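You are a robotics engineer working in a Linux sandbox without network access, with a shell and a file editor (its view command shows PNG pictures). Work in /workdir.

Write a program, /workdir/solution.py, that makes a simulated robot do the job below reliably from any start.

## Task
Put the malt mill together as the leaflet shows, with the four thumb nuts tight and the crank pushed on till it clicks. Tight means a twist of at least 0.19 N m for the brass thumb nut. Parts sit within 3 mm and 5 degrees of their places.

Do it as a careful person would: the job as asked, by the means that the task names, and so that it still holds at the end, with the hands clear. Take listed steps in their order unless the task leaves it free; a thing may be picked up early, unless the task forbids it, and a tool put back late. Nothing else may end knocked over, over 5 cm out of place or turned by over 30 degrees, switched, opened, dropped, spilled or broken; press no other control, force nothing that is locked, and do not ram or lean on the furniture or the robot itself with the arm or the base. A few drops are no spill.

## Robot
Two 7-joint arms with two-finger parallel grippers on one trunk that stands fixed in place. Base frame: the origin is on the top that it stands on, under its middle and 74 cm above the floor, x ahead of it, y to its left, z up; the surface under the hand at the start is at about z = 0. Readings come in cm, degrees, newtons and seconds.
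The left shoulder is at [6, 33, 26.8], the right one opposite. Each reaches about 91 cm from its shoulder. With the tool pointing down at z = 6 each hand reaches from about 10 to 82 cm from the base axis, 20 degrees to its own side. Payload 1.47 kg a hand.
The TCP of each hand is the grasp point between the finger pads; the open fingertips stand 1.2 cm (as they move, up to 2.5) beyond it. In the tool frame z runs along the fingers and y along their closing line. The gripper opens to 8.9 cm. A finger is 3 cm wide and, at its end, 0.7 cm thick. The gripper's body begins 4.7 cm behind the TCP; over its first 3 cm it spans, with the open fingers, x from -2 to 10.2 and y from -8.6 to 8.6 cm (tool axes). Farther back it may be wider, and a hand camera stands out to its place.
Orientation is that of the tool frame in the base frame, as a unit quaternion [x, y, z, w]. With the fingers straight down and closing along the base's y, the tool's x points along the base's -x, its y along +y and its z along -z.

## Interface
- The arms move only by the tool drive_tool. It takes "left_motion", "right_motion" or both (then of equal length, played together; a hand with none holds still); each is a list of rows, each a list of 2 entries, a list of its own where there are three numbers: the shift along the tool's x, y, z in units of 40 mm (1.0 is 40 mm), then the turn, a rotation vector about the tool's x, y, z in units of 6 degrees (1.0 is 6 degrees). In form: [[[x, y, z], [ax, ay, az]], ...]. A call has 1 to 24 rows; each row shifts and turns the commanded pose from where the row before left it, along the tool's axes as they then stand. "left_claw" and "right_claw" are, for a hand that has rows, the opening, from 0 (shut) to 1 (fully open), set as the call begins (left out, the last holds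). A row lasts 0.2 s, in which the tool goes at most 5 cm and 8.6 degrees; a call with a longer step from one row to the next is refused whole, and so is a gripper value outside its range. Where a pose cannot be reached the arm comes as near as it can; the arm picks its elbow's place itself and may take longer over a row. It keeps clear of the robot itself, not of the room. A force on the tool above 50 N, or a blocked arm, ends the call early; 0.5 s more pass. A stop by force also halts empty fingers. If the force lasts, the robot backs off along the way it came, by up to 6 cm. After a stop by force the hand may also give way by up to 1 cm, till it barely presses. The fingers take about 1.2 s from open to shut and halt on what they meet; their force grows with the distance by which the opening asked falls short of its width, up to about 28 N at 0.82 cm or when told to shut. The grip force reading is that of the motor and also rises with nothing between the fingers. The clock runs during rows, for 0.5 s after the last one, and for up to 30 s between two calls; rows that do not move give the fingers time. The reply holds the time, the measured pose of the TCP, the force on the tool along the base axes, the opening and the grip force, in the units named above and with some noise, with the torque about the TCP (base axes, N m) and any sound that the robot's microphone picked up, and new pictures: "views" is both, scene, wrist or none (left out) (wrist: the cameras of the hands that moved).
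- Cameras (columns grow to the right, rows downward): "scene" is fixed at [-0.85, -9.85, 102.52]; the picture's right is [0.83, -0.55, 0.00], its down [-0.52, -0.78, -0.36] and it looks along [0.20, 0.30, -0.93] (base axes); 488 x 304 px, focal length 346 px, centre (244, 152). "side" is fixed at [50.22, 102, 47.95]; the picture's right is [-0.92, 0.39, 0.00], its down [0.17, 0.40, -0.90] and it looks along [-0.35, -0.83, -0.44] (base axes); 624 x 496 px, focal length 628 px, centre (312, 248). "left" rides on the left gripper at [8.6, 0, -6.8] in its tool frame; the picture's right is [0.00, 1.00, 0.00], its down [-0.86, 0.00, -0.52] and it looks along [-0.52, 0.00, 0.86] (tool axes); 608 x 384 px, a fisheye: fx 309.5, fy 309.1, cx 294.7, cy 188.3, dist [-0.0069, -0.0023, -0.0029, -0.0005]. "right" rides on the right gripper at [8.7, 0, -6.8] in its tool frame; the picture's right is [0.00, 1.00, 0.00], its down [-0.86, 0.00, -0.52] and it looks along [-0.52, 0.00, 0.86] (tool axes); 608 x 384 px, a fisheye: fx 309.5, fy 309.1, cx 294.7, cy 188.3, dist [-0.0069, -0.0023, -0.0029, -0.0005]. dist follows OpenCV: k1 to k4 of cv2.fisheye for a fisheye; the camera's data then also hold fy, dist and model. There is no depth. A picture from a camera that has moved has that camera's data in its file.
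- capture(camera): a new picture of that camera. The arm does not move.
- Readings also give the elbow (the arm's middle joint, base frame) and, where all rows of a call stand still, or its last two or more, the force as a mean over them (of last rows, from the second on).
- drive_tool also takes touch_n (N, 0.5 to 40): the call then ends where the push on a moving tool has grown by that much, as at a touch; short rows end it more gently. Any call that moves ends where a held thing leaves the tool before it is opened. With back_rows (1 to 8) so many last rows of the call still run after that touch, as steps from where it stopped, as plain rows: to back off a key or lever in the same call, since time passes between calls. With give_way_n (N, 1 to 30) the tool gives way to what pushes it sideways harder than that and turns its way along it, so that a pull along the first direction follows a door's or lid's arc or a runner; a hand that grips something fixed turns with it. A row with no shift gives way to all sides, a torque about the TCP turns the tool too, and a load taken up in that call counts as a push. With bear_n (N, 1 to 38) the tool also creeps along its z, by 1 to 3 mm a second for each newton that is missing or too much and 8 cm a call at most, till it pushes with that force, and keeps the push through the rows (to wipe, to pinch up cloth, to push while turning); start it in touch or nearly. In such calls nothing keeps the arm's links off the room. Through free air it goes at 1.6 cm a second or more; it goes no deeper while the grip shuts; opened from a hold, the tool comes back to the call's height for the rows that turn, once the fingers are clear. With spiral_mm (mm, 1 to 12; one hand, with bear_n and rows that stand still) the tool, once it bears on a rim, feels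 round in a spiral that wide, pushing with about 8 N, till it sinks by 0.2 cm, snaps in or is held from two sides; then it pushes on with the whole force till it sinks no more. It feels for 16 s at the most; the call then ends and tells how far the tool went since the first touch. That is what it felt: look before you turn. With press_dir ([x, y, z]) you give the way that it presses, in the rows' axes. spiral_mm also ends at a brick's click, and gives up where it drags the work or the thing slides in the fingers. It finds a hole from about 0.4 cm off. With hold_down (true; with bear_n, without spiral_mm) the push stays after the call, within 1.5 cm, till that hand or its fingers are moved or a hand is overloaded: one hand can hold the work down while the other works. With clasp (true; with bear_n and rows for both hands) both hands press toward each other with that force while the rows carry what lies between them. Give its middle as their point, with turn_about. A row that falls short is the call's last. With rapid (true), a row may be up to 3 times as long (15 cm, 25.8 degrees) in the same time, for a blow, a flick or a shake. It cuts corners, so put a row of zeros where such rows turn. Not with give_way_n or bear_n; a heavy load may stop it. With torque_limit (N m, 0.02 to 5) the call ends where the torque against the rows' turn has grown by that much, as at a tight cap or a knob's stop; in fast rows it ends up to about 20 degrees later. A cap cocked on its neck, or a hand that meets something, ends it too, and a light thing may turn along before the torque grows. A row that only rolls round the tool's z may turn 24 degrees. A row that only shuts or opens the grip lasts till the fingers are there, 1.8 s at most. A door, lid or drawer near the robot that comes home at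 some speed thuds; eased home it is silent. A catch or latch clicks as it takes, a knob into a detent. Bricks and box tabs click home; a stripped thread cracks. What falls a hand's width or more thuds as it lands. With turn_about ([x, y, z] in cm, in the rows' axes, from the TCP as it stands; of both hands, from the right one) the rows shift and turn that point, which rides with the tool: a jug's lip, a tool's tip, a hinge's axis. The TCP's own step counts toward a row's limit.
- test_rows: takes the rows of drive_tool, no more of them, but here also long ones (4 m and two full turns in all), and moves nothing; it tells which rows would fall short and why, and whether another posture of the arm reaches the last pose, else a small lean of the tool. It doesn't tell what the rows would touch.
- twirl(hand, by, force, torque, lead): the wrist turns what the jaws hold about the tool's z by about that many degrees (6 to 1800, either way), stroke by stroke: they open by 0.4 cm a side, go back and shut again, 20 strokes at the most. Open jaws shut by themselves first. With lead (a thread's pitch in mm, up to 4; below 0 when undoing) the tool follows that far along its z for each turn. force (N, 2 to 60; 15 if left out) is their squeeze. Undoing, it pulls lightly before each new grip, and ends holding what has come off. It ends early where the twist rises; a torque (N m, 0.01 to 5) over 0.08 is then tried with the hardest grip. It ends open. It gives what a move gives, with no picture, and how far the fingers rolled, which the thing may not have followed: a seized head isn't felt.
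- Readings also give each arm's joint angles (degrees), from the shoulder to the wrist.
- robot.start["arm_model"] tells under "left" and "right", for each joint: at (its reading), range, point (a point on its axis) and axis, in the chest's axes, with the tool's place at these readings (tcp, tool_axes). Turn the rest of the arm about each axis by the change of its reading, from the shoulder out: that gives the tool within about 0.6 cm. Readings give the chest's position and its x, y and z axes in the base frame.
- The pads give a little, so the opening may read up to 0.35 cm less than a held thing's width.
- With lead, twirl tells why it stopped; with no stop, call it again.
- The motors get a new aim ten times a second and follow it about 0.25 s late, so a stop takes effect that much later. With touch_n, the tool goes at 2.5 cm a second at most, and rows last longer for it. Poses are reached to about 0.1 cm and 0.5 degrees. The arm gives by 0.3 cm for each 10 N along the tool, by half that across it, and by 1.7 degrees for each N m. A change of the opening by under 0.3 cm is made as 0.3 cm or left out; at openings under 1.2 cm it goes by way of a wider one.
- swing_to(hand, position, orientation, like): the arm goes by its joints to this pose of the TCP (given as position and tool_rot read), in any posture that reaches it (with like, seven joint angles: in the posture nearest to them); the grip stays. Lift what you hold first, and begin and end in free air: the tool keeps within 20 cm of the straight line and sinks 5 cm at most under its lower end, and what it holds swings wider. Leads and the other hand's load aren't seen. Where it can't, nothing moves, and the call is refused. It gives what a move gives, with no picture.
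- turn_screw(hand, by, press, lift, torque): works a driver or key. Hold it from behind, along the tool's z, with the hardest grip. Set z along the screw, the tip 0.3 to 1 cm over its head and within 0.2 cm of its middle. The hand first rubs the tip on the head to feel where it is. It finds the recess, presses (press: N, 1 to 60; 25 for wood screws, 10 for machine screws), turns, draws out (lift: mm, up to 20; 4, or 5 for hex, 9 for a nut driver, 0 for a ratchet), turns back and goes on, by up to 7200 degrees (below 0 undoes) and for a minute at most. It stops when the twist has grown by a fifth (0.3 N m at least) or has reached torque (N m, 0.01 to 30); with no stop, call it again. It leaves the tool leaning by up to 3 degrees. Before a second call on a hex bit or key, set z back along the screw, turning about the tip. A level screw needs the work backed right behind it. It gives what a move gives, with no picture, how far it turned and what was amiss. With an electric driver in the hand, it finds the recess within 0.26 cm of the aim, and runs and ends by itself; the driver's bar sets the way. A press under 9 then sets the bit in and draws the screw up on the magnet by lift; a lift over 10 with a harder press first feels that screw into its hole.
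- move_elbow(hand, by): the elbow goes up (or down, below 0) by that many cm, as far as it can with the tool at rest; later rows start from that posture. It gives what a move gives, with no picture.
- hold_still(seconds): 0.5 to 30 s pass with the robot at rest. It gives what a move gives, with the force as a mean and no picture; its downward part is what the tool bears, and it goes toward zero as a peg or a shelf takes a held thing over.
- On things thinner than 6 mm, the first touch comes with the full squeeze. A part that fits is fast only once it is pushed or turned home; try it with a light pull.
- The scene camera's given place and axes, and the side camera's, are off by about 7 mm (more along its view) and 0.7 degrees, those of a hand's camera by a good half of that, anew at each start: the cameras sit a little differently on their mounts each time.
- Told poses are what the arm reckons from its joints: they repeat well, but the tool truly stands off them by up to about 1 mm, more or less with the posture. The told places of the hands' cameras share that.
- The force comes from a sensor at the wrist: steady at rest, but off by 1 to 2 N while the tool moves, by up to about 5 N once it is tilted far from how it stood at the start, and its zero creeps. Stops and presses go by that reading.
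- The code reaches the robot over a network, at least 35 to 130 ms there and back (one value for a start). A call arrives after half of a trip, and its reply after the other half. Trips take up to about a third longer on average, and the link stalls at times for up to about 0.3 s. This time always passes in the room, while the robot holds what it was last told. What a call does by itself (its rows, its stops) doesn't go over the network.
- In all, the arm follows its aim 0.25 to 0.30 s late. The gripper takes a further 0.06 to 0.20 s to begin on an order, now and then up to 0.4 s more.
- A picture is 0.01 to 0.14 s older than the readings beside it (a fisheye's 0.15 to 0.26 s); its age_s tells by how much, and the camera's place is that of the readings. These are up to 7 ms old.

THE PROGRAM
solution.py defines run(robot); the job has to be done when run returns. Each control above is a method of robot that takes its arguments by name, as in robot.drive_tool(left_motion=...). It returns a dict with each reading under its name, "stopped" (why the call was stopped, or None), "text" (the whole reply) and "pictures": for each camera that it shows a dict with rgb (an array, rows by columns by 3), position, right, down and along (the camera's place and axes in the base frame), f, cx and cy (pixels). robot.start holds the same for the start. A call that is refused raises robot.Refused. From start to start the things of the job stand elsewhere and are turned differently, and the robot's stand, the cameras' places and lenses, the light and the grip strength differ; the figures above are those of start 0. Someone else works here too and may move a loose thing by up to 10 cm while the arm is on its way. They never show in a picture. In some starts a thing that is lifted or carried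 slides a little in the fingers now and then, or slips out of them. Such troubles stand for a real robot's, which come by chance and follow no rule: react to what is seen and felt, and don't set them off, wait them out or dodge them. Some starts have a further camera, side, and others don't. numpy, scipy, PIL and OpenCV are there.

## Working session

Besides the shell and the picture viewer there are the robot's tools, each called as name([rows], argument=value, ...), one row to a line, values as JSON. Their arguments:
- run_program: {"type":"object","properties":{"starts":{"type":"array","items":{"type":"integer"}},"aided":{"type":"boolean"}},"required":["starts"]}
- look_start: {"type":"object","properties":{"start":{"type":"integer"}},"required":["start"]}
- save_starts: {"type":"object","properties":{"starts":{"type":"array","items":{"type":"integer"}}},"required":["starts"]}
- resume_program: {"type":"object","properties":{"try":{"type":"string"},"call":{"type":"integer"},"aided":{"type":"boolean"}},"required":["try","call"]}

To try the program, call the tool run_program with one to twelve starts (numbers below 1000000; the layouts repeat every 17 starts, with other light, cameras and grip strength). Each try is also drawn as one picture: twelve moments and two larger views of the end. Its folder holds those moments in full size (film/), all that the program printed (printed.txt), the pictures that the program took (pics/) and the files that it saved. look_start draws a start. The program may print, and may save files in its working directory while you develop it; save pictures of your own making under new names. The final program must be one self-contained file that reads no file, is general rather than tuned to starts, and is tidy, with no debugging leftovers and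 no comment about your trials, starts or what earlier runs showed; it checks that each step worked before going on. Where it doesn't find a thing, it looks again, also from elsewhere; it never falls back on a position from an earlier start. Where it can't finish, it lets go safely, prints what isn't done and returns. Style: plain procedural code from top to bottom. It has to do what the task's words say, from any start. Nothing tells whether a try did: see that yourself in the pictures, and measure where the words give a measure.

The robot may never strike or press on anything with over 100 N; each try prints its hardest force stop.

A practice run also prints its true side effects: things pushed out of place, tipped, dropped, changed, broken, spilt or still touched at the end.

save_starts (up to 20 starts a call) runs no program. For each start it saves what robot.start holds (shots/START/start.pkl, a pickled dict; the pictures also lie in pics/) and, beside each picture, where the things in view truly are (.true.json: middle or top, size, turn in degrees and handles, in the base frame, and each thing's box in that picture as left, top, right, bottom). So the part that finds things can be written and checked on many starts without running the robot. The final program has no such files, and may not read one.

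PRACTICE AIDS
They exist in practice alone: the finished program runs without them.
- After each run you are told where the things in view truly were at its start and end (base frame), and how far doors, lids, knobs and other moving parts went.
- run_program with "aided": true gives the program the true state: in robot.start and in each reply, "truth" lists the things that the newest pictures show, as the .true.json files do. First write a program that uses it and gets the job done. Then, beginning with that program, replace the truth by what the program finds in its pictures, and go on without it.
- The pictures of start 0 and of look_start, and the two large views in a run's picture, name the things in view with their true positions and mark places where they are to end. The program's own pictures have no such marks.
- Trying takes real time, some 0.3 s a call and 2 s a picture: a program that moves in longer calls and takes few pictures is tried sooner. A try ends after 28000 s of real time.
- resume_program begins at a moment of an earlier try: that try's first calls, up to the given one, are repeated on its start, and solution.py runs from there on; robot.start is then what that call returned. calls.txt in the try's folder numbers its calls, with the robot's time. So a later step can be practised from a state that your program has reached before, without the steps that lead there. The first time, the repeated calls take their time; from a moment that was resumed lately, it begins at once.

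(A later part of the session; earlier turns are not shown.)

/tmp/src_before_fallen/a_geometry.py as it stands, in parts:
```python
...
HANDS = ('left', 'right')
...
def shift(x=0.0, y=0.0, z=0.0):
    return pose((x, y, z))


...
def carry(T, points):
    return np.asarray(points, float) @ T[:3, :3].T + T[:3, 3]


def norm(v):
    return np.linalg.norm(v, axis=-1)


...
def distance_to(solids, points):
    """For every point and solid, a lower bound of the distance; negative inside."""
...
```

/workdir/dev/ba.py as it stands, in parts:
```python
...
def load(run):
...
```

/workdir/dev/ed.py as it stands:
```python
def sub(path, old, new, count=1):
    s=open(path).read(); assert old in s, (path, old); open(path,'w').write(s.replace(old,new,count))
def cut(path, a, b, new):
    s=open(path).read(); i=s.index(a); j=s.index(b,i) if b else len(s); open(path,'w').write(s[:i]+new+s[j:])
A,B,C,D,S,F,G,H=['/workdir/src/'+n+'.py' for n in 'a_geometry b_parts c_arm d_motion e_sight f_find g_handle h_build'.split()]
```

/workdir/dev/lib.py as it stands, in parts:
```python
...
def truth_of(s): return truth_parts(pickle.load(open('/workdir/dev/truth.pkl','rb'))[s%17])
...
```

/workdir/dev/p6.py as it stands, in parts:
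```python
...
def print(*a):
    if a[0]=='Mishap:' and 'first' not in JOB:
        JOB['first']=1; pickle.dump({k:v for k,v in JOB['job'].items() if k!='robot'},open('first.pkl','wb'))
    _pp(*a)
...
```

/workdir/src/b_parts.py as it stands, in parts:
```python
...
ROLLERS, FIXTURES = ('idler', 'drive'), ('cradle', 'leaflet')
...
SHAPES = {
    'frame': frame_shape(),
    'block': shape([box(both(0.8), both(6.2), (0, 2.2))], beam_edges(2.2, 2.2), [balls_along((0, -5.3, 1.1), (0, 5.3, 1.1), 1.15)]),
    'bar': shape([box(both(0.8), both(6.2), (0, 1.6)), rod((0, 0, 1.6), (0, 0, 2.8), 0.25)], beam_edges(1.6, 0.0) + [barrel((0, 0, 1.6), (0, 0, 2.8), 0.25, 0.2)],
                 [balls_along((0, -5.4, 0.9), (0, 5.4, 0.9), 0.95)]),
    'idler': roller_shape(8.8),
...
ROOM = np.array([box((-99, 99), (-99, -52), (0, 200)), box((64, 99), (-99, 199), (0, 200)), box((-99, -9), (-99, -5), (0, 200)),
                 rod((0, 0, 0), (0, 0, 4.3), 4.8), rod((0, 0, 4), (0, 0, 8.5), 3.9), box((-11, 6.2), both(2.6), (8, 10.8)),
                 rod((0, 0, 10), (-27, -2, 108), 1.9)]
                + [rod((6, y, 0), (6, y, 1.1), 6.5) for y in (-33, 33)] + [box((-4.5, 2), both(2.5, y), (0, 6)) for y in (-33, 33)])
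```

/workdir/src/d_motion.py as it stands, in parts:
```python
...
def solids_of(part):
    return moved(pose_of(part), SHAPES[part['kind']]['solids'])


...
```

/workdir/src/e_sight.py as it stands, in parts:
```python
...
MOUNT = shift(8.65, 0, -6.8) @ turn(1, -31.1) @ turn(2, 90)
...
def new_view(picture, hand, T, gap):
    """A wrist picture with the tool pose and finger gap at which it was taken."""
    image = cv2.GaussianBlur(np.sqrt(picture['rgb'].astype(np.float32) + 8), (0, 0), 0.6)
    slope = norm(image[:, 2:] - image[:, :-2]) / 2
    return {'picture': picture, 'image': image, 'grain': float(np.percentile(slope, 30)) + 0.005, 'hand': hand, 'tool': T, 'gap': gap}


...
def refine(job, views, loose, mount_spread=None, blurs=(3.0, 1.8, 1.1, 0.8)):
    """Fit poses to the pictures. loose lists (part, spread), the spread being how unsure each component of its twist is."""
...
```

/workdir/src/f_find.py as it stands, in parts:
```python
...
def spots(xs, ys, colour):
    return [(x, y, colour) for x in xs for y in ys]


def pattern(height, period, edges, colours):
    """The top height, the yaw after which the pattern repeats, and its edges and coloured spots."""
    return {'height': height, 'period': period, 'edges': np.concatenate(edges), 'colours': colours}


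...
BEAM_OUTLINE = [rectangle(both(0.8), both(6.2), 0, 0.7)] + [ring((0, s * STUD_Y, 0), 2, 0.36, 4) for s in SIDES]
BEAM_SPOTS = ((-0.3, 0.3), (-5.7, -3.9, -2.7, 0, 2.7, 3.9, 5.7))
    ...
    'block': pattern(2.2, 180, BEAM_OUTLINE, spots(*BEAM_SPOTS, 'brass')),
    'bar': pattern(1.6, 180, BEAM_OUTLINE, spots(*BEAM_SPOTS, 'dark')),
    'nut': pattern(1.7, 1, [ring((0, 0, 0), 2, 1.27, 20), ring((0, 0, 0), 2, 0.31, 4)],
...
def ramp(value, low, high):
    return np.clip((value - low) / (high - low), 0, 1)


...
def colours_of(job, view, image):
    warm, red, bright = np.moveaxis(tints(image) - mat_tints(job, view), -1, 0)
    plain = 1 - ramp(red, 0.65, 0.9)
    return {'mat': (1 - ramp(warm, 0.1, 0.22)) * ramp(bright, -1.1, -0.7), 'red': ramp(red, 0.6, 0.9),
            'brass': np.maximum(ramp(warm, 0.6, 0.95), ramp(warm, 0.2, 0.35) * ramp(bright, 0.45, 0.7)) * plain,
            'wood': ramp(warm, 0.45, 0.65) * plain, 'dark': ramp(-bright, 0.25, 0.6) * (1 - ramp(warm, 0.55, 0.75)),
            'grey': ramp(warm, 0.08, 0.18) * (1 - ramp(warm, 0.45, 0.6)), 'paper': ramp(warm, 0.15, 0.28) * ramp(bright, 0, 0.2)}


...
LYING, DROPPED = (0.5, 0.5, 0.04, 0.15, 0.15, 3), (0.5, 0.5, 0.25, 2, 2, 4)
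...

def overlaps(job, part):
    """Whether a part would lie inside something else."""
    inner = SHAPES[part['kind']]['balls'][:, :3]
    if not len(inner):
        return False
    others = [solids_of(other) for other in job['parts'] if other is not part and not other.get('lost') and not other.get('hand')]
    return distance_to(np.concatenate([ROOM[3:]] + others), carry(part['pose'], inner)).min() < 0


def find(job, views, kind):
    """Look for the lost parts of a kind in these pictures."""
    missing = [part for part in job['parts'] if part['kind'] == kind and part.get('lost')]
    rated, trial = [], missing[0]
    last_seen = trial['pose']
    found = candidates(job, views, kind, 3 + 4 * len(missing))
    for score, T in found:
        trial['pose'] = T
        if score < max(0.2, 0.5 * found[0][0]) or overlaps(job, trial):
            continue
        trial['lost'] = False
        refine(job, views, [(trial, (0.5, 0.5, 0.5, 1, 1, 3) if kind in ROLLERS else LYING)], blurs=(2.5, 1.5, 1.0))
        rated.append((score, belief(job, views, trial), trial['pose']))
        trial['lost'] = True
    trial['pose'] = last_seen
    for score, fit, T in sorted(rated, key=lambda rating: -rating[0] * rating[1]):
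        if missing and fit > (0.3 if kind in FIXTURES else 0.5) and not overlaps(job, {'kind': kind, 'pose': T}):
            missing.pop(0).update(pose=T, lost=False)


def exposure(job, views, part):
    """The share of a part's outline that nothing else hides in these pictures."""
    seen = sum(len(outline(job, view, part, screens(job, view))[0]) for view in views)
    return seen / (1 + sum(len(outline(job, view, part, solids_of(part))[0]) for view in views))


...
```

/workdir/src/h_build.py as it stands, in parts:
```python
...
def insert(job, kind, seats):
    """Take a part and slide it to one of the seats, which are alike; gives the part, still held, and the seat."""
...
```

```bash
cd /workdir && cat > /tmp/e.py <<'E'
exec(open('/workdir/dev/ed.py').read())
sub(F,"""    'bar': pattern(1.6, 180, BEAM_OUTLINE, spots(*BEAM_SPOTS, 'dark')),""",
"""    'bar': pattern(1.6, 180, BEAM_OUTLINE, spots(*BEAM_SPOTS, 'black') + spots((-3.5, 3.5), (-4, 0, 4), 'mat')),""")
sub(F,"""    plain = 1 - ramp(red, 0.65, 0.9)
    return {""","""    plain, dark = 1 - ramp(red, 0.65, 0.9), ramp(-bright, 0.25, 0.6) * (1 - ramp(warm, 0.55, 0.75))
    sheen = ramp(warm, 0.1, 0.17) * (1 - ramp(warm, 0.28, 0.4)) * (1 - ramp(bright, 0.45, 0.7))
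    return {""")
sub(F,"""'dark': ramp(-bright, 0.25, 0.6) * (1 - ramp(warm, 0.55, 0.75)),""","""'black': np.maximum(dark, sheen),""")
s=open(F).read().replace("'dark')","'black')"); open(F,'w').write(s)
cut(F,"def overlaps(job, part):","def find(",'''def overlaps(job, part):
    """Whether a part would lie inside something else."""
    balls = SHAPES[part['kind']]['balls']
    others = [solids_of(other) for other in job['parts'] if other is not part and not other.get('lost') and not other.get('hand')]
    return (distance_to(np.concatenate([ROOM[3:]] + others), carry(part['pose'], balls[:, :3])) < 0.4 * balls[:, 3:]).any()


''')
cut(F,"def find(job, views, kind):","def exposure(",'''def find(job, views, kind):
    """Look for the lost parts of a kind in these pictures."""
    missing = [part for part in job['parts'] if part['kind'] == kind and part.get('lost')]
    rated, trial = [], missing[0]
    last_seen = trial['pose']
    found = [(score, T) for score, T in candidates(job, views, kind, 40) if not overlaps(job, {'kind': kind, 'pose': T})]
    for score, T in found[:3 + 4 * len(missing)]:
        if score > max(0.15, 0.4 * found[0][0]):
            trial.update(pose=T, lost=False)
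            refine(job, views, [(trial, (0.5, 0.5, 0.5, 1, 1, 3) if kind in ROLLERS else LYING)], blurs=(2.5, 1.5, 1.0))
            rated.append((score, belief(job, views, trial), trial['pose']))
    trial.update(pose=last_seen, lost=True)
    for score, fit, T in sorted(rated, key=lambda rating: -rating[0] * rating[1]):
        if missing and fit > (0.3 if kind in FIXTURES else 0.5) and not overlaps(job, {'kind': kind, 'pose': T}):
            missing.pop(0).update(pose=T, lost=False)


''')
E
python3 /tmp/e.py; grep -n "black\|dark" src/f_find.py
cat > dev/g4.py <<'E'
import sys; sys.path.insert(0,'/workdir/dev')
from lib import *
S=pickle.load(open('/workdir/dev/surveys.pkl','rb'))
keys=list(S)[int(sys.argv[1])::2]
_bel=belief; RATED=[]
def belief(job,views,part):
    r=_bel(job,views,part); RATED.append((part['kind'],part['pose'].copy(),r)); return r
_cand=candidates; CAND={}
def candidates(job,views,kind,n):
    r=_cand(job,views,kind,n); CAND[kind]=r; return r
for s in keys:
    d=S[s]; t0=time.time()
    V=[new_view(v['picture'],v['hand'],v['tool'],v['gap']) for v in d['views']]
    kinds = ['frame', 'leaflet', 'hopper', 'drive', 'idler', 'cradle', 'crank'] + ['block', 'bar'] * 2 + ['nut'] * 4
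    parts = [{'name': kind, 'kind': kind, 'pose': shift(28, 15), 'lost': True} for kind in kinds]
    job=dict(parts=parts,frame=parts[0],mount={h:MOUNT for h in HANDS}); frame=parts[0]
    frame.update(pose=candidates(job, V[:6], 'frame', 1)[0][1], lost=False)
    refine(job, V, [(frame, LYING)], (0.3, 0.3, 0.3, 0.4, 0.4, 0.4), blurs=(5, 4, 3, 2, 1.2))
    RATED.clear()
    for kind in dict.fromkeys(p['kind'] for p in parts if p.get('lost')): find(job,V,kind)
    T=truth_of(s); txt=''
    for kind in dict.fromkeys(kinds[1:]):
        tr=[p['pose'][:2,3] for p in T if p['kind']==kind]
        near=lambda P: min(norm(P[:2,3]-t) for t in tr)
        errs=[near(p['pose']) if not p.get('lost') else 99 for p in parts if p['kind']==kind]
        sc={}
        def score_of(P): return max([c for c,Q in CAND[kind] if norm(Q[:2,3]-P[:2,3])<1.2],default=0)
        good=[(score_of(P),b) for k,P,b in RATED if k==kind and near(P)<1]; bad=[(score_of(P),b) for k,P,b in RATED if k==kind and near(P)>=1]
        good=sorted(good,key=lambda g:-g[0]*g[1])[:len(tr)]
        g=good[-1] if good else (0,0); b=max(bad,key=lambda g:g[0]*g[1],default=(0,0))
        txt+=' %s%s %2.0f*%2.0f/%2.0f*%2.0f'%(kind[:3],'!!%.1f'%max(errs) if max(errs)>0.8 else '',*(100*np.array(g+b)))
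    print('%3d'%s,txt,'%.0fs'%(time.time()-t0),flush=True)
E
export OMP_NUM_THREADS=1 OPENBLAS_NUM_THREADS=1; (python3 dev/g4.py 0 > /tmp/a0 2>&1 & python3 dev/g4.py 1 > /tmp/a1 2>&1; wait); sort -n /tmp/a0 /tmp/a1
```

```text
40:                     spots((3, 4.4, 5.8, 7.2, 8.6), (6.9, 7.9), 'red') + spots((0.6, 1.8), (-0.5, 0.5), 'black') + spots([2], (2, 3.5, 5), 'black')),
42:    'bar': pattern(1.6, 180, BEAM_OUTLINE, spots(*BEAM_SPOTS, 'black') + spots((-3.5, 3.5), (-4, 0, 4), 'mat')),
73:    plain, dark = 1 - ramp(red, 0.65, 0.9), ramp(-bright, 0.25, 0.6) * (1 - ramp(warm, 0.55, 0.75))
77:            'wood': ramp(warm, 0.45, 0.65) * plain, 'black': np.maximum(dark, sheen),
  1  lea  0* 0/ 0* 0 hop  0* 0/ 0* 0 dri  0* 0/ 0* 0 idl  0* 0/ 0* 0 cra  0* 0/ 0* 0 cra  0* 0/ 0* 0 blo  0* 0/ 0* 0 bar  0* 0/ 0* 0 nut  0* 0/ 0* 0 24s
  2  lea  0* 0/ 0* 0 hop  0* 0/ 0* 0 dri  0* 0/ 0* 0 idl  0* 0/ 0* 0 cra  0* 0/ 0* 0 cra  0* 0/ 0* 0 blo  0* 0/ 0* 0 bar  0* 0/ 0* 0 nut  0* 0/ 0* 0 22s
  3  lea  0* 0/ 0* 0 hop  0* 0/ 0* 0 dri  0* 0/ 0* 0 idl  0* 0/ 0* 0 cra  0* 0/ 0* 0 cra  0* 0/ 0* 0 blo  0* 0/ 0* 0 bar  0* 0/ 0* 0 nut  0* 0/ 0* 0 22s
  4  lea  0* 0/ 0* 0 hop  0* 0/ 0* 0 dri  0* 0/ 0* 0 idl  0* 0/ 0* 0 cra  0* 0/ 0* 0 cra  0* 0/ 0* 0 blo  0* 0/ 0* 0 bar  0* 0/ 0* 0 nut  0* 0/ 0* 0 23s
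  5  lea  0* 0/ 0* 0 hop  0* 0/ 0* 0 dri  0* 0/ 0* 0 idl  0* 0/ 0* 0 cra  0* 0/ 0* 0 cra  0* 0/ 0* 0 blo  0* 0/ 0* 0 bar  0* 0/ 0* 0 nut  0* 0/ 0* 0 27s
  6  lea  0* 0/ 0* 0 hop  0* 0/ 0* 0 dri  0* 0/ 0* 0 idl  0* 0/ 0* 0 cra  0* 0/ 0* 0 cra  0* 0/ 0* 0 blo  0* 0/ 0* 0 bar  0* 0/ 0* 0 nut  0* 0/ 0* 0 22s
  7  lea  0* 0/ 0* 0 hop  0* 0/ 0* 0 dri  0* 0/ 0* 0 idl  0* 0/ 0* 0 cra  0* 0/ 0* 0 cra  0* 0/ 0* 0 blo  0* 0/ 0* 0 bar  0* 0/ 0* 0 nut  0* 0/ 0* 0 22s
  8  lea  0* 0/ 0* 0 hop  0* 0/ 0* 0 dri  0* 0/ 0* 0 idl  0* 0/ 0* 0 cra  0* 0/ 0* 0 cra  0* 0/ 0* 0 blo  0* 0/ 0* 0 bar  0* 0/ 0* 0 nut  0* 0/ 0* 0 21s
  9  lea  0* 0/ 0* 0 hop  0* 0/ 0* 0 dri  0* 0/ 0* 0 idl  0* 0/ 0* 0 cra  0* 0/ 0* 0 cra  0* 0/ 0* 0 blo  0* 0/ 0* 0 bar  0* 0/ 0* 0 nut  0* 0/ 0* 0 25s
 10  lea  0* 0/ 0* 0 hop  0* 0/ 0* 0 dri  0* 0/ 0* 0 idl  0* 0/ 0* 0 cra  0* 0/ 0* 0 cra  0* 0/ 0* 0 blo  0* 0/ 0* 0 bar  0* 0/ 0* 0 nut  0* 0/ 0* 0 26s
 11  lea  0* 0/ 0* 0 hop  0* 0/ 0* 0 dri  0* 0/ 0* 0 idl  0* 0/ 0* 0 cra  0* 0/ 0* 0 cra  0* 0/ 0* 0 blo  0* 0/ 0* 0 bar  0* 0/ 0* 0 nut  0* 0/ 0* 0 21s
 12  lea  0* 0/ 0* 0 hop  0* 0/ 0* 0 dri  0* 0/ 0* 0 idl  0* 0/ 0* 0 cra  0* 0/ 0* 0 cra  0* 0/ 0* 0 blo  0* 0/ 0* 0 bar  0* 0/ 0* 0 nut  0* 0/ 0* 0 24s
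 13  lea  0* 0/ 0* 0 hop  0* 0/ 0* 0 dri  0* 0/ 0* 0 idl  0* 0/ 0* 0 cra  0* 0/ 0* 0 cra  0* 0/ 0* 0 blo  0* 0/ 0* 0 bar  0* 0/ 0* 0 nut  0* 0/ 0* 0 26s
 14  lea  0* 0/ 0* 0 hop  0* 0/ 0* 0 dri  0* 0/ 0* 0 idl  0* 0/ 0* 0 cra  0* 0/ 0* 0 cra  0* 0/ 0* 0 blo  0* 0/ 0* 0 bar  0* 0/ 0* 0 nut  0* 0/ 0* 0 24s
 15  lea  0* 0/ 0* 0 hop  0* 0/ 0* 0 dri  0* 0/ 0* 0 idl  0* 0/ 0* 0 cra  0* 0/ 0* 0 cra  0* 0/ 0* 0 blo  0* 0/ 0* 0 bar  0* 0/ 0* 0 nut  0* 0/ 0* 0 26s
 16  lea  0* 0/ 0* 0 hop  0* 0/ 0* 0 dri  0* 0/ 0* 0 idl  0* 0/ 0* 0 cra  0* 0/ 0* 0 cra  0* 0/ 0* 0 blo  0* 0/ 0* 0 bar  0* 0/ 0* 0 nut  0* 0/ 0* 0 25s
 17  lea  0* 0/ 0* 0 hop  0* 0/ 0* 0 dri  0* 0/ 0* 0 idl  0* 0/ 0* 0 cra  0* 0/ 0* 0 cra  0* 0/ 0* 0 blo  0* 0/ 0* 0 bar  0* 0/ 0* 0 nut  0* 0/ 0* 0 24s
102  lea  0* 0/ 0* 0 hop  0* 0/ 0* 0 dri  0* 0/ 0* 0 idl  0* 0/ 0* 0 cra  0* 0/ 0* 0 cra  0* 0/ 0* 0 blo  0* 0/ 0* 0 bar  0* 0/ 0* 0 nut  0* 0/ 0* 0 24s
103  lea  0* 0/ 0* 0 hop  0* 0/ 0* 0 dri  0* 0/ 0* 0 idl  0* 0/ 0* 0 cra  0* 0/ 0* 0 cra  0* 0/ 0* 0 blo  0* 0/ 0* 0 bar  0* 0/ 0* 0 nut  0* 0/ 0* 0 23s
106  lea  0* 0/ 0* 0 hop  0* 0/ 0* 0 dri  0* 0/ 0* 0 idl  0* 0/ 0* 0 cra  0* 0/ 0* 0 cra  0* 0/ 0* 0 blo  0* 0/ 0* 0 bar  0* 0/ 0* 0 nut  0* 0/ 0* 0 24s
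111  lea  0* 0/ 0* 0 hop  0* 0/ 0* 0 dri  0* 0/ 0* 0 idl  0* 0/ 0* 0 cra  0* 0/ 0* 0 cra  0* 0/ 0* 0 blo  0* 0/ 0* 0 bar  0* 0/ 0* 0 nut  0* 0/ 0* 0 23s
121  lea  0* 0/ 0* 0 hop  0* 0/ 0* 0 dri  0* 0/ 0* 0 idl  0* 0/ 0* 0 cra  0* 0/ 0* 0 cra  0* 0/ 0* 0 blo  0* 0/ 0* 0 bar  0* 0/ 0* 0 nut  0* 0/ 0* 0 22s
122  lea  0* 0/ 0* 0 hop  0* 0/ 0* 0 dri  0* 0/ 0* 0 idl  0* 0/ 0* 0 cra  0* 0/ 0* 0 cra  0* 0/ 0* 0 blo  0* 0/ 0* 0 bar  0* 0/ 0* 0 nut  0* 0/ 0* 0 22s
124  lea  0* 0/ 0* 0 hop  0* 0/ 0* 0 dri  0* 0/ 0* 0 idl  0* 0/ 0* 0 cra  0* 0/ 0* 0 cra  0* 0/ 0* 0 blo  0* 0/ 0* 0 bar  0* 0/ 0* 0 nut  0* 0/ 0* 0 23s
125  lea  0* 0/ 0* 0 hop  0* 0/ 0* 0 dri  0* 0/ 0* 0 idl  0* 0/ 0* 0 cra  0* 0/ 0* 0 cra  0* 0/ 0* 0 blo  0* 0/ 0* 0 bar  0* 0/ 0* 0 nut  0* 0/ 0* 0 21s
126  lea  0* 0/ 0* 0 hop  0* 0/ 0* 0 dri  0* 0/ 0* 0 idl  0* 0/ 0* 0 cra  0* 0/ 0* 0 cra  0* 0/ 0* 0 blo  0* 0/ 0* 0 bar  0* 0/ 0* 0 nut  0* 0/ 0* 0 21s
127  lea  0* 0/ 0* 0 hop  0* 0/ 0* 0 dri  0* 0/ 0* 0 idl  0* 0/ 0* 0 cra  0* 0/ 0* 0 cra  0* 0/ 0* 0 blo  0* 0/ 0* 0 bar  0* 0/ 0* 0 nut  0* 0/ 0* 0 24s
129  lea  0* 0/ 0* 0 hop  0* 0/ 0* 0 dri  0* 0/ 0* 0 idl  0* 0/ 0* 0 cra  0* 0/ 0* 0 cra  0* 0/ 0* 0 blo  0* 0/ 0* 0 bar  0* 0/ 0* 0 nut  0* 0/ 0* 0 26s
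130  lea  0* 0/ 0* 0 hop  0* 0/ 0* 0 dri  0* 0/ 0* 0 idl  0* 0/ 0* 0 cra  0* 0/ 0* 0 cra  0* 0/ 0* 0 blo  0* 0/ 0* 0 bar  0* 0/ 0* 0 nut  0* 0/ 0* 0 21s
```

```bash
cd /workdir && sed -i "s#^from lib import \*#exec(open('/workdir/dev/lib.py').read())#" dev/g4.py && export OMP_NUM_THREADS=1 OPENBLAS_NUM_THREADS=1; (python3 dev/g4.py 0 > /tmp/a0 2>&1 & python3 dev/g4.py 1 > /tmp/a1 2>&1; wait); sort -n /tmp/a0 /tmp/a1 | sed 's/\* /*/g; s/\/ /\//g'
```

```text
  1  lea 85*64/85*57 hop 67*66/42*39 dri 48*57/41*41 idl 49*60/30*43 cra 56*70/39*44 cra 51*74/51*36 blo 63*67/39*42 bar 65*70/45*48 nut 60*74/31*32 25s
  2  lea 80*75/80*58 hop 61*59/36*35 dri 46*59/38*48 idl 48*59/33*45 cra 53*70/35*42 cra 54*71/54*38 blo 66*70/41*47 bar 55*63/40*49 nut 54*69/0*0 23s
  3  lea 85*70/85*62 hop 67*69/46*44 dri 52*62/46*47 idl 52*58/37*45 cra 57*74/47*48 cra 60*76/60*40 blo 72*73/42*50 bar 61*72/39*51 nut 71*76/0*0 24s
  4  lea 87*70/87*60 hop 61*71/40*43 dri 50*59/43*57 idl 50*61/37*33 cra 52*72/47*43 cra 62*76/31*37 blo 69*77/40*51 bar 62*76/41*47 nut 66*74/0*0 26s
  5  lea 83*68/72*62 hop 56*67/39*38 dri 51*63/40*45 idl 52*60/30*41 cra 58*75/43*41 cra 57*76/28*42 blo 67*74/45*48 bar 51*61/38*49 nut 50*66/30*34 27s
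  6  lea 84*65/84*58 hop 61*70/37*41 dri 43*62/44*40 idl 49*61/32*38 cra 50*72/40*47 cra 56*77/30*44 blo 67*77/40*43 bar 64*70/47*57 nut 61*76/0*0 23s
  7  lea 84*72/84*59 hop 61*65/40*40 dri 53*65/46*51 idl 51*60/35*34 cra 53*71/33*44 cra 51*74/31*38 blo 60*70/39*47 bar 52*62/45*54 nut 58*71/0*0 24s
  8  lea 84*73/84*65 hop 48*72/31*45 dri 54*62/44*48 idl 49*60/30*35 cra 61*76/61*60 cra 48*74/25*36 blo 61*76/40*42 bar 68*75/68*59 nut 62*75/0*0 23s
  9  lea 85*71/85*57 hop 61*70/40*43 dri 51*60/43*46 idl 54*62/37*46 cra 54*72/42*37 cra 56*78/39*36 blo 65*72/43*42 bar 57*64/57*45 nut 61*70/0*0 26s
 10  lea 82*71/82*64 hop 61*66/38*37 dri 47*62/40*49 idl 46*62/27*43 cra 52*71/37*36 cra 52*75/27*40 blo 63*79/63*55 bar 59*74/43*52 nut 66*78/0*0 26s
 11  lea 80*68/80*58 hop 59*66/34*39 dri 47*60/40*46 idl 49*58/31*43 cra 57*67/37*39 cra 58*75/58*36 blo 65*71/39*43 bar 58*68/42*47 nut 65*73/31*41 24s
 12  lea 83*70/83*65 hop 55*71/34*40 dri 55*63/44*48 idl 54*67/34*45 cra 60*80/48*48 cra 56*79/27*35 blo 69*77/42*44 bar 59*65/69*53 nut 58*75/0*0 27s
 13  lea 78*65/78*57 hop 50*68/33*40 dri 46*60/38*46 idl 46*59/30*35 cra 52*73/30*52 cra 53*71/23*31 blo 63*70/37*43 bar 57*71/45*51 nut 51*63/0*0 26s
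 14  lea 86*75/86*64 hop 60*61/40*35 dri 49*59/40*47 idl 49*55/37*35 cra 52*67/43*34 cra 48*67/30*32 blo 62*75/43*44 bar 59*58/45*51 nut 66*68/0*0 27s
 15  lea 83*65/83*60 hop 54*67/36*40 dri 49*58/42*45 idl 50*58/33*41 cra 50*71/47*40 cra 54*73/33*36 blo 48*69/34*44 bar 52*71/47*48 nut 59*66/31*31 26s
 16  lea 85*70/72*51 hop 64*70/42*42 dri 47*62/46*39 idl 49*63/35*39 cra 51*73/41*32 cra 59*77/37*31 blo 66*69/66*46 bar 61*74/50*48 nut 63*71/0*0 26s
 17  lea 83*67/83*56 hop 53*64/33*37 dri 45*60/45*41 idl 47*57/35*37 cra 50*70/44*35 cra 55*73/36*37 blo 61*66/61*45 bar 54*69/54*51 nut 58*64/0*0 26s
102  lea 82*75/70*67 hop 50*72/34*40 dri 51*64/41*49 idl 52*62/31*39 cra 55*77/43*53 cra 58*81/32*36 blo 62*78/41*44 bar 58*80/42*54 nut 55*80/27*32 26s
103  lea 82*72/82*57 hop 70*76/41*46 dri 48*58/44*38 idl 47*62/29*44 cra 55*75/34*47 cra 49*75/26*34 blo 62*76/39*47 bar 62*78/43*54 nut 65*77/0*0 25s
106  lea 82*74/70*62 hop 53*70/32*44 dri 49*58/40*47 idl 47*60/34*37 cra 50*71/42*35 cra 58*76/28*36 blo 66*77/40*45 bar 54*71/38*48 nut 66*75/0*0 26s
111  lea 79*76/79*60 hop 59*69/37*40 dri 47*57/40*45 idl 49*58/29*41 cra 54*73/32*48 cra 53*76/33*35 blo 62*75/44*43 bar 57*63/47*51 nut 61*73/32*35 24s
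121  lea 80*71/80*55 hop 56*73/35*43 dri 52*58/42*47 idl 52*62/35*45 cra 55*73/55*54 cra 58*79/33*28 blo 71*77/43*49 bar 61*77/44*57 nut 64*70/0*0 24s
122  lea 78*69/68*59 hop 66*69/45*43 dri 53*58/44*45 idl 54*60/35*35 cra 58*75/46*32 cra 59*75/27*37 blo 68*75/41*52 bar 59*73/39*51 nut 66*77/0*0 23s
124  lea 83*69/83*52 hop 60*68/41*41 dri 50*65/41*50 idl 53*64/31*43 cra 58*74/35*47 cra 60*78/34*35 blo 70*75/46*47 bar 53*59/51*42 nut 52*69/31*36 24s
125  lea 82*63/82*53 hop 62*70/42*40 dri 45*54/41*28 idl 47*55/28*36 cra 48*63/35*33 cra 53*61/29*31 blo 64*70/41*50 bar 66*73/45*53 nut 64*51/0*0 24s
126  lea 82*76/82*68 hop 64*72/43*46 dri 53*64/44*49 idl 55*61/37*35 cra 57*77/34*49 cra 52*78/38*37 blo 67*75/40*49 bar 57*73/49*56 nut 61*78/0*0 23s
127  lea 80*65/80*53 hop 47*70/33*40 dri 53*57/44*44 idl 50*58/33*34 cra 59*73/59*56 cra 48*72/27*34 blo 63*71/40*40 bar 65*76/46*58 nut 53*70/0*0 24s
129  lea 79*75/79*64 hop 61*67/40*41 dri 50*63/44*52 idl 49*58/32*35 cra 51*72/51*56 cra 54*72/34*33 blo 55*78/41*44 bar 61*77/42*54 nut 68*73/0*0 25s
130  lea 80*74/80*61 hop 48*66/30*37 dri 47*60/40*46 idl 48*56/33*39 cra 57*68/37*42 cra 58*71/35*35 blo 63*74/41*40 bar 58*71/40*48 nut 67*73/0*0 24s
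```

```bash
cd /workdir && cat dev/i1.py dev/fake.py dev/p6.py dev/fakeall.sh; grep -h identify runs/0{19,22}_*/trace.txt | cut -c1-120
```

```text
exec(open('/workdir/dev/lib.py').read())
ims=[]
for run,ns,at in (('111',(355,358,361,375,400),[(17.3,-13.5,0.8)]*4+[(16,0.5,0.8)]),('102',range(360,420),[(4.1,17.8,1.2)]*99),('103',range(440,480),[(29.9,38.1,1)]*99)):
    V=views_of('/workdir/runs/018_start'+run); L=pickle.load(open('/workdir/runs/018_start'+run+'/log.pkl','rb'))
    for n,P in zip(ns,at):
        v=min(V,key=lambda v:abs(v['n']-n)); job=L[v['n']-1]['job']
        if run!='111' and v['n']!=n: continue
        c=project(job,v,np.array(P))
        if not in_picture(v,c,20): continue
        for p in job['parts']: p.setdefault('name',p['kind'])
        nuts=[p for p in job['parts'] if p['kind']=='nut' and not p.get('on')]
        part=next((p for p in nuts if p.get('lost')),None) or min(nuts,key=lambda p:norm(p['pose'][:2,3]-P[:2]))
        part.update(lost=True,hand=None)
        t=time.time(); s=identify(job,[v],part,np.array(P[:2])+np.array([[-16],[16]]))
        print(run,v['n'],v['hand'],'dist %.0f'%norm(camera_of(job,v)[:3,3]-P),'%.2f'%s,part['kind'],part['pose'][:3,3],'%.0f'%yaw_of(part['pose']),'%.1fs'%(time.time()-t),flush=True)
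        part['lost']=False
        ims.append(overlay(job,v,[part],s=4,crop=15)[:300,:300])
sheet(ims[:20],5)
# kinematic stand-in for the robot, for planning tests
from lib import *
class Fake:
    class Refused(Exception): pass
    def __init__(s,start):
        s.start=pickle.load(open(f'/workdir/shots/{start}/start.pkl','rb')); s.q={h:np.array(s.start[h+'_joint angles']) for h in HANDS}; s.gap={h:8.88 for h in HANDS}; s.n=0; s.verbose=True
    def state(s):
        r=dict(stopped=None,text='',pictures=s.start['pictures'],t=0)
        for h in HANDS:
            T=tool_at(h,s.q[h]); r.update({h+'_position':T[:3,3],h+'_tool_rot':Rotation.from_matrix(T[:3,:3]).as_quat(),h+'_joint angles':s.q[h],h+'_finger_gap':s.gap[h]})
        return r
    def swing_to(s,hand,position,orientation,like):
        s.q[hand]=np.array(like); s.n+=1
        if s.verbose: print('  swing',hand,np.round(position),np.round(like))
        return s.state()
    def drive_tool(s,**a): return s.state()
# offline: whole sequence with a kinematic stand-in (no vision, no contact)
import glob,sys,os,pickle,time
src=''.join(open(f).read() for f in sorted(glob.glob('/workdir/src/*.py')))+open('/workdir/dev/dbg.py').read()
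exec(compile(src,'all','exec'))
L=open('/workdir/dev/lib.py').read(); exec(L[L.index('def truth_parts'):L.index('def survey_run')])
MATEND=[62,62,67,62,62,62,67,67,67,57,57,62,62,62,67,56.5,62]
def stack():
    f=sys._getframe(); o=[]
    while f: o.append(f.f_code.co_name); f=f.f_back
    return o
inside=lambda n: n in stack()
class Fake:
    class Refused(Exception): pass
    def __init__(s,start):
        st=pickle.load(open(f'/workdir/shots/{start}/start.pkl','rb')); s.q={h:np.array(st[h+'_joint angles']) for h in HANDS}; s.gap={h:8.88 for h in HANDS}; s.t=0; s.start=s.state(); s.low=99
    def state(s,**k):
        r=dict(stopped=None,text='',pictures={},t=s.t)
        for h in HANDS:
            T=tool_at(h,s.q[h]); r.update({h+'_position':T[:3,3],h+'_tool_rot':Rotation.from_matrix(T[:3,:3]).as_quat(),h+'_joint angles':s.q[h],h+'_finger_gap':s.gap[h],h+'_contact_force':[0,0,0],h+'_ft_torque':[0,0,0],h+'_grip_force':0})
        r.update(k); return r
    def swing_to(s,hand,position,orientation,like):
        s.t+=1+abs(s.q[hand]-like).max()/50; s.q[hand]=np.array(like); return s.state()
    def test_rows(s,**a): return dict(text='')
    def twirl(s,**a): s.t+=25; s.gap[a['hand']]=3.6; return s.state(stopped='torque asked for')
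    def drive_tool(s,**a):
        h='left' if 'left_motion' in a else 'right'; job=JOB['job']; T=tool_at(h,s.q[h]); s.t+=0.6
        if h+'_claw' in a:
            g=a[h+'_claw']*FULL_GAP; s.t+=0.5
            if g==0:
                near=[p for p in job['parts'] if p['kind'] in WIDTH and (p.get('hand')==h or (not p.get('hand') and distance_to(solids_of(p),carry(T,[(0,0,1.6)])).min()<0.25))]
                near.sort(key=lambda p:(p.get('hand')!=h,p['kind']!='nut',p['kind'] in('frame','cradle')))
                g=WIDTH[near[0]['kind']] if near else 0
            s.gap[h]=g
        for d,r in a[h+'_motion']:
            v=np.r_[np.array(d)*4,np.array(r)*6]; s.t+=max(0.2,norm(v[:3])/2.5*('touch_n' in a))
            if not v.any(): continue
            if 'touch_n' in a and inside('press_bar'): v=v*5/5.4
            T=T@twist(v); P=follow(h,s.q[h],T)
            if P is None: tr('  FAKE cannot follow',s.q[h],stack()[4:9]); return s.state(text='out of reach')
            s.q[h]=P[-1]
            room=arm_room(job,h,P[-1:],tool_balls(job,h))[0]
            if room<0.5: tr('  FAKE arm room',room,stack()[4:9])
        if a.get('hold_down'): s.held=True; tr('  HELD',carry(inv(job['frame']['pose']),T[:3,3]),T[:3,2],h,'room',arm_room(job,h,s.q[h][None],tool_balls(job,h)))
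        if inside('bear_on_hub'): return s.state(text='heard: snap')
        if a.get('torque_limit'): return s.state(stopped='torque')
        return s.state()
load_on_hub=lambda job,crank: (np.array([-4.0 if sys._getframe(1).f_code.co_name=='mount_crank' else sys._getframe(1).f_locals['push'],0,0,0,0,0]),np.eye(4))
look=lambda job,hand: {'hand':hand}
refine=lambda *a,**k: None
match=lambda *a,**k: (0.8,100)
search=lambda *a,**k: 0.8
def survey(job):
    T=truth_of(S)
    for p in job['parts']:
        q=next(q for q in T if q['kind']==p['kind']); T.remove(q) if False else T.pop([id(x) for x in T].index(id(q))); p.update(pose=q['pose'],lost=False)
    job['mount']={h:MOUNT for h in HANDS}; job['mat end']=MATEND[S%17]; job['room']=np.array([*ROOM,box((-99,99),(job['mat end']+3,199),(0,10.5))])
_pp=print
def print(*a):
    if a[0]=='Mishap:' and 'first' not in JOB:
        JOB['first']=1; pickle.dump({k:v for k,v in JOB['job'].items() if k!='robot'},open('first.pkl','wb'))
    _pp(*a)
for S in map(int,sys.argv[1:]):
    os.makedirs(f'/workdir/fake/{S}',exist_ok=True); os.chdir(f'/workdir/fake/{S}'); LOG.clear(); TRACE.clear(); JOB.clear(); t=time.time(); os.path.exists('first.pkl') and os.remove('first.pkl')
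    R=Fake(S); run(R); os.remove('log.pkl'); pickle.dump({k:v for k,v in JOB['job'].items() if k!='robot'},open('last.pkl','wb'))
    _print('layout',S,'sim %.0f real %.0f'%(R.t,time.time()-t),'takes',sum('took' in l for l in TRACE),'fake',sum('FAKE' in l for l in TRACE),'frame',JOB['job']['frame']['pose'][:2,3],round(yaw_of(JOB['job']['frame']['pose'])),flush=True)
#!/bin/bash
export OMP_NUM_THREADS=1; cd /workdir; python3 dev/p6.py 0 1 2 3 4 5 6 7 8 > /tmp/a.txt 2>&1 & python3 dev/p6.py 9 10 11 12 13 14 15 16 > /tmp/b.txt 2>&1; wait; cat /tmp/a.txt /tmp/b.txt | grep -v "put together" | grep -v "^  File" | cut -c1-130 | sed 's/^#[0-9]* //' | uniq -c
 347   572   identify 1 nut 0.87 [12.25 13.25  0.  ] 0 0.7s
 353   579   identify 2 nut 0.70 [12.27 13.18  0.1 ] -0 0.7s
 312   503   identify 1 nut 0.83 [40.49 32.18  0.13] 0 0.4s
 316   512   identify 2 nut 0.80 [40.42 32.34  0.84] -0 0.6s
 703  1703   identify 1 crank 0.82 [36.17  5.85  1.15] -85 0.8s
 707  1713   identify 2 crank 0.74 [36.18  5.85  1.32] -85 1.4s
 725  1748   identify 1 crank 0.84 [34.63  4.51  1.2 ] -89 0.6s
 729  1757   identify 2 crank 0.75 [34.56  4.57  1.3 ] -89 1.6s
  28    85   identify 1 bar on end 0.32 [17.69 10.22  6.26] -6 3.4s
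  30    96   identify 1 bar on its side 0.50 [18.39 22.99  0.78] -64 3.5s
  35   108   identify 2 bar on its side 0.52 [ 7.36 20.84  0.45] -90 6.8s
```

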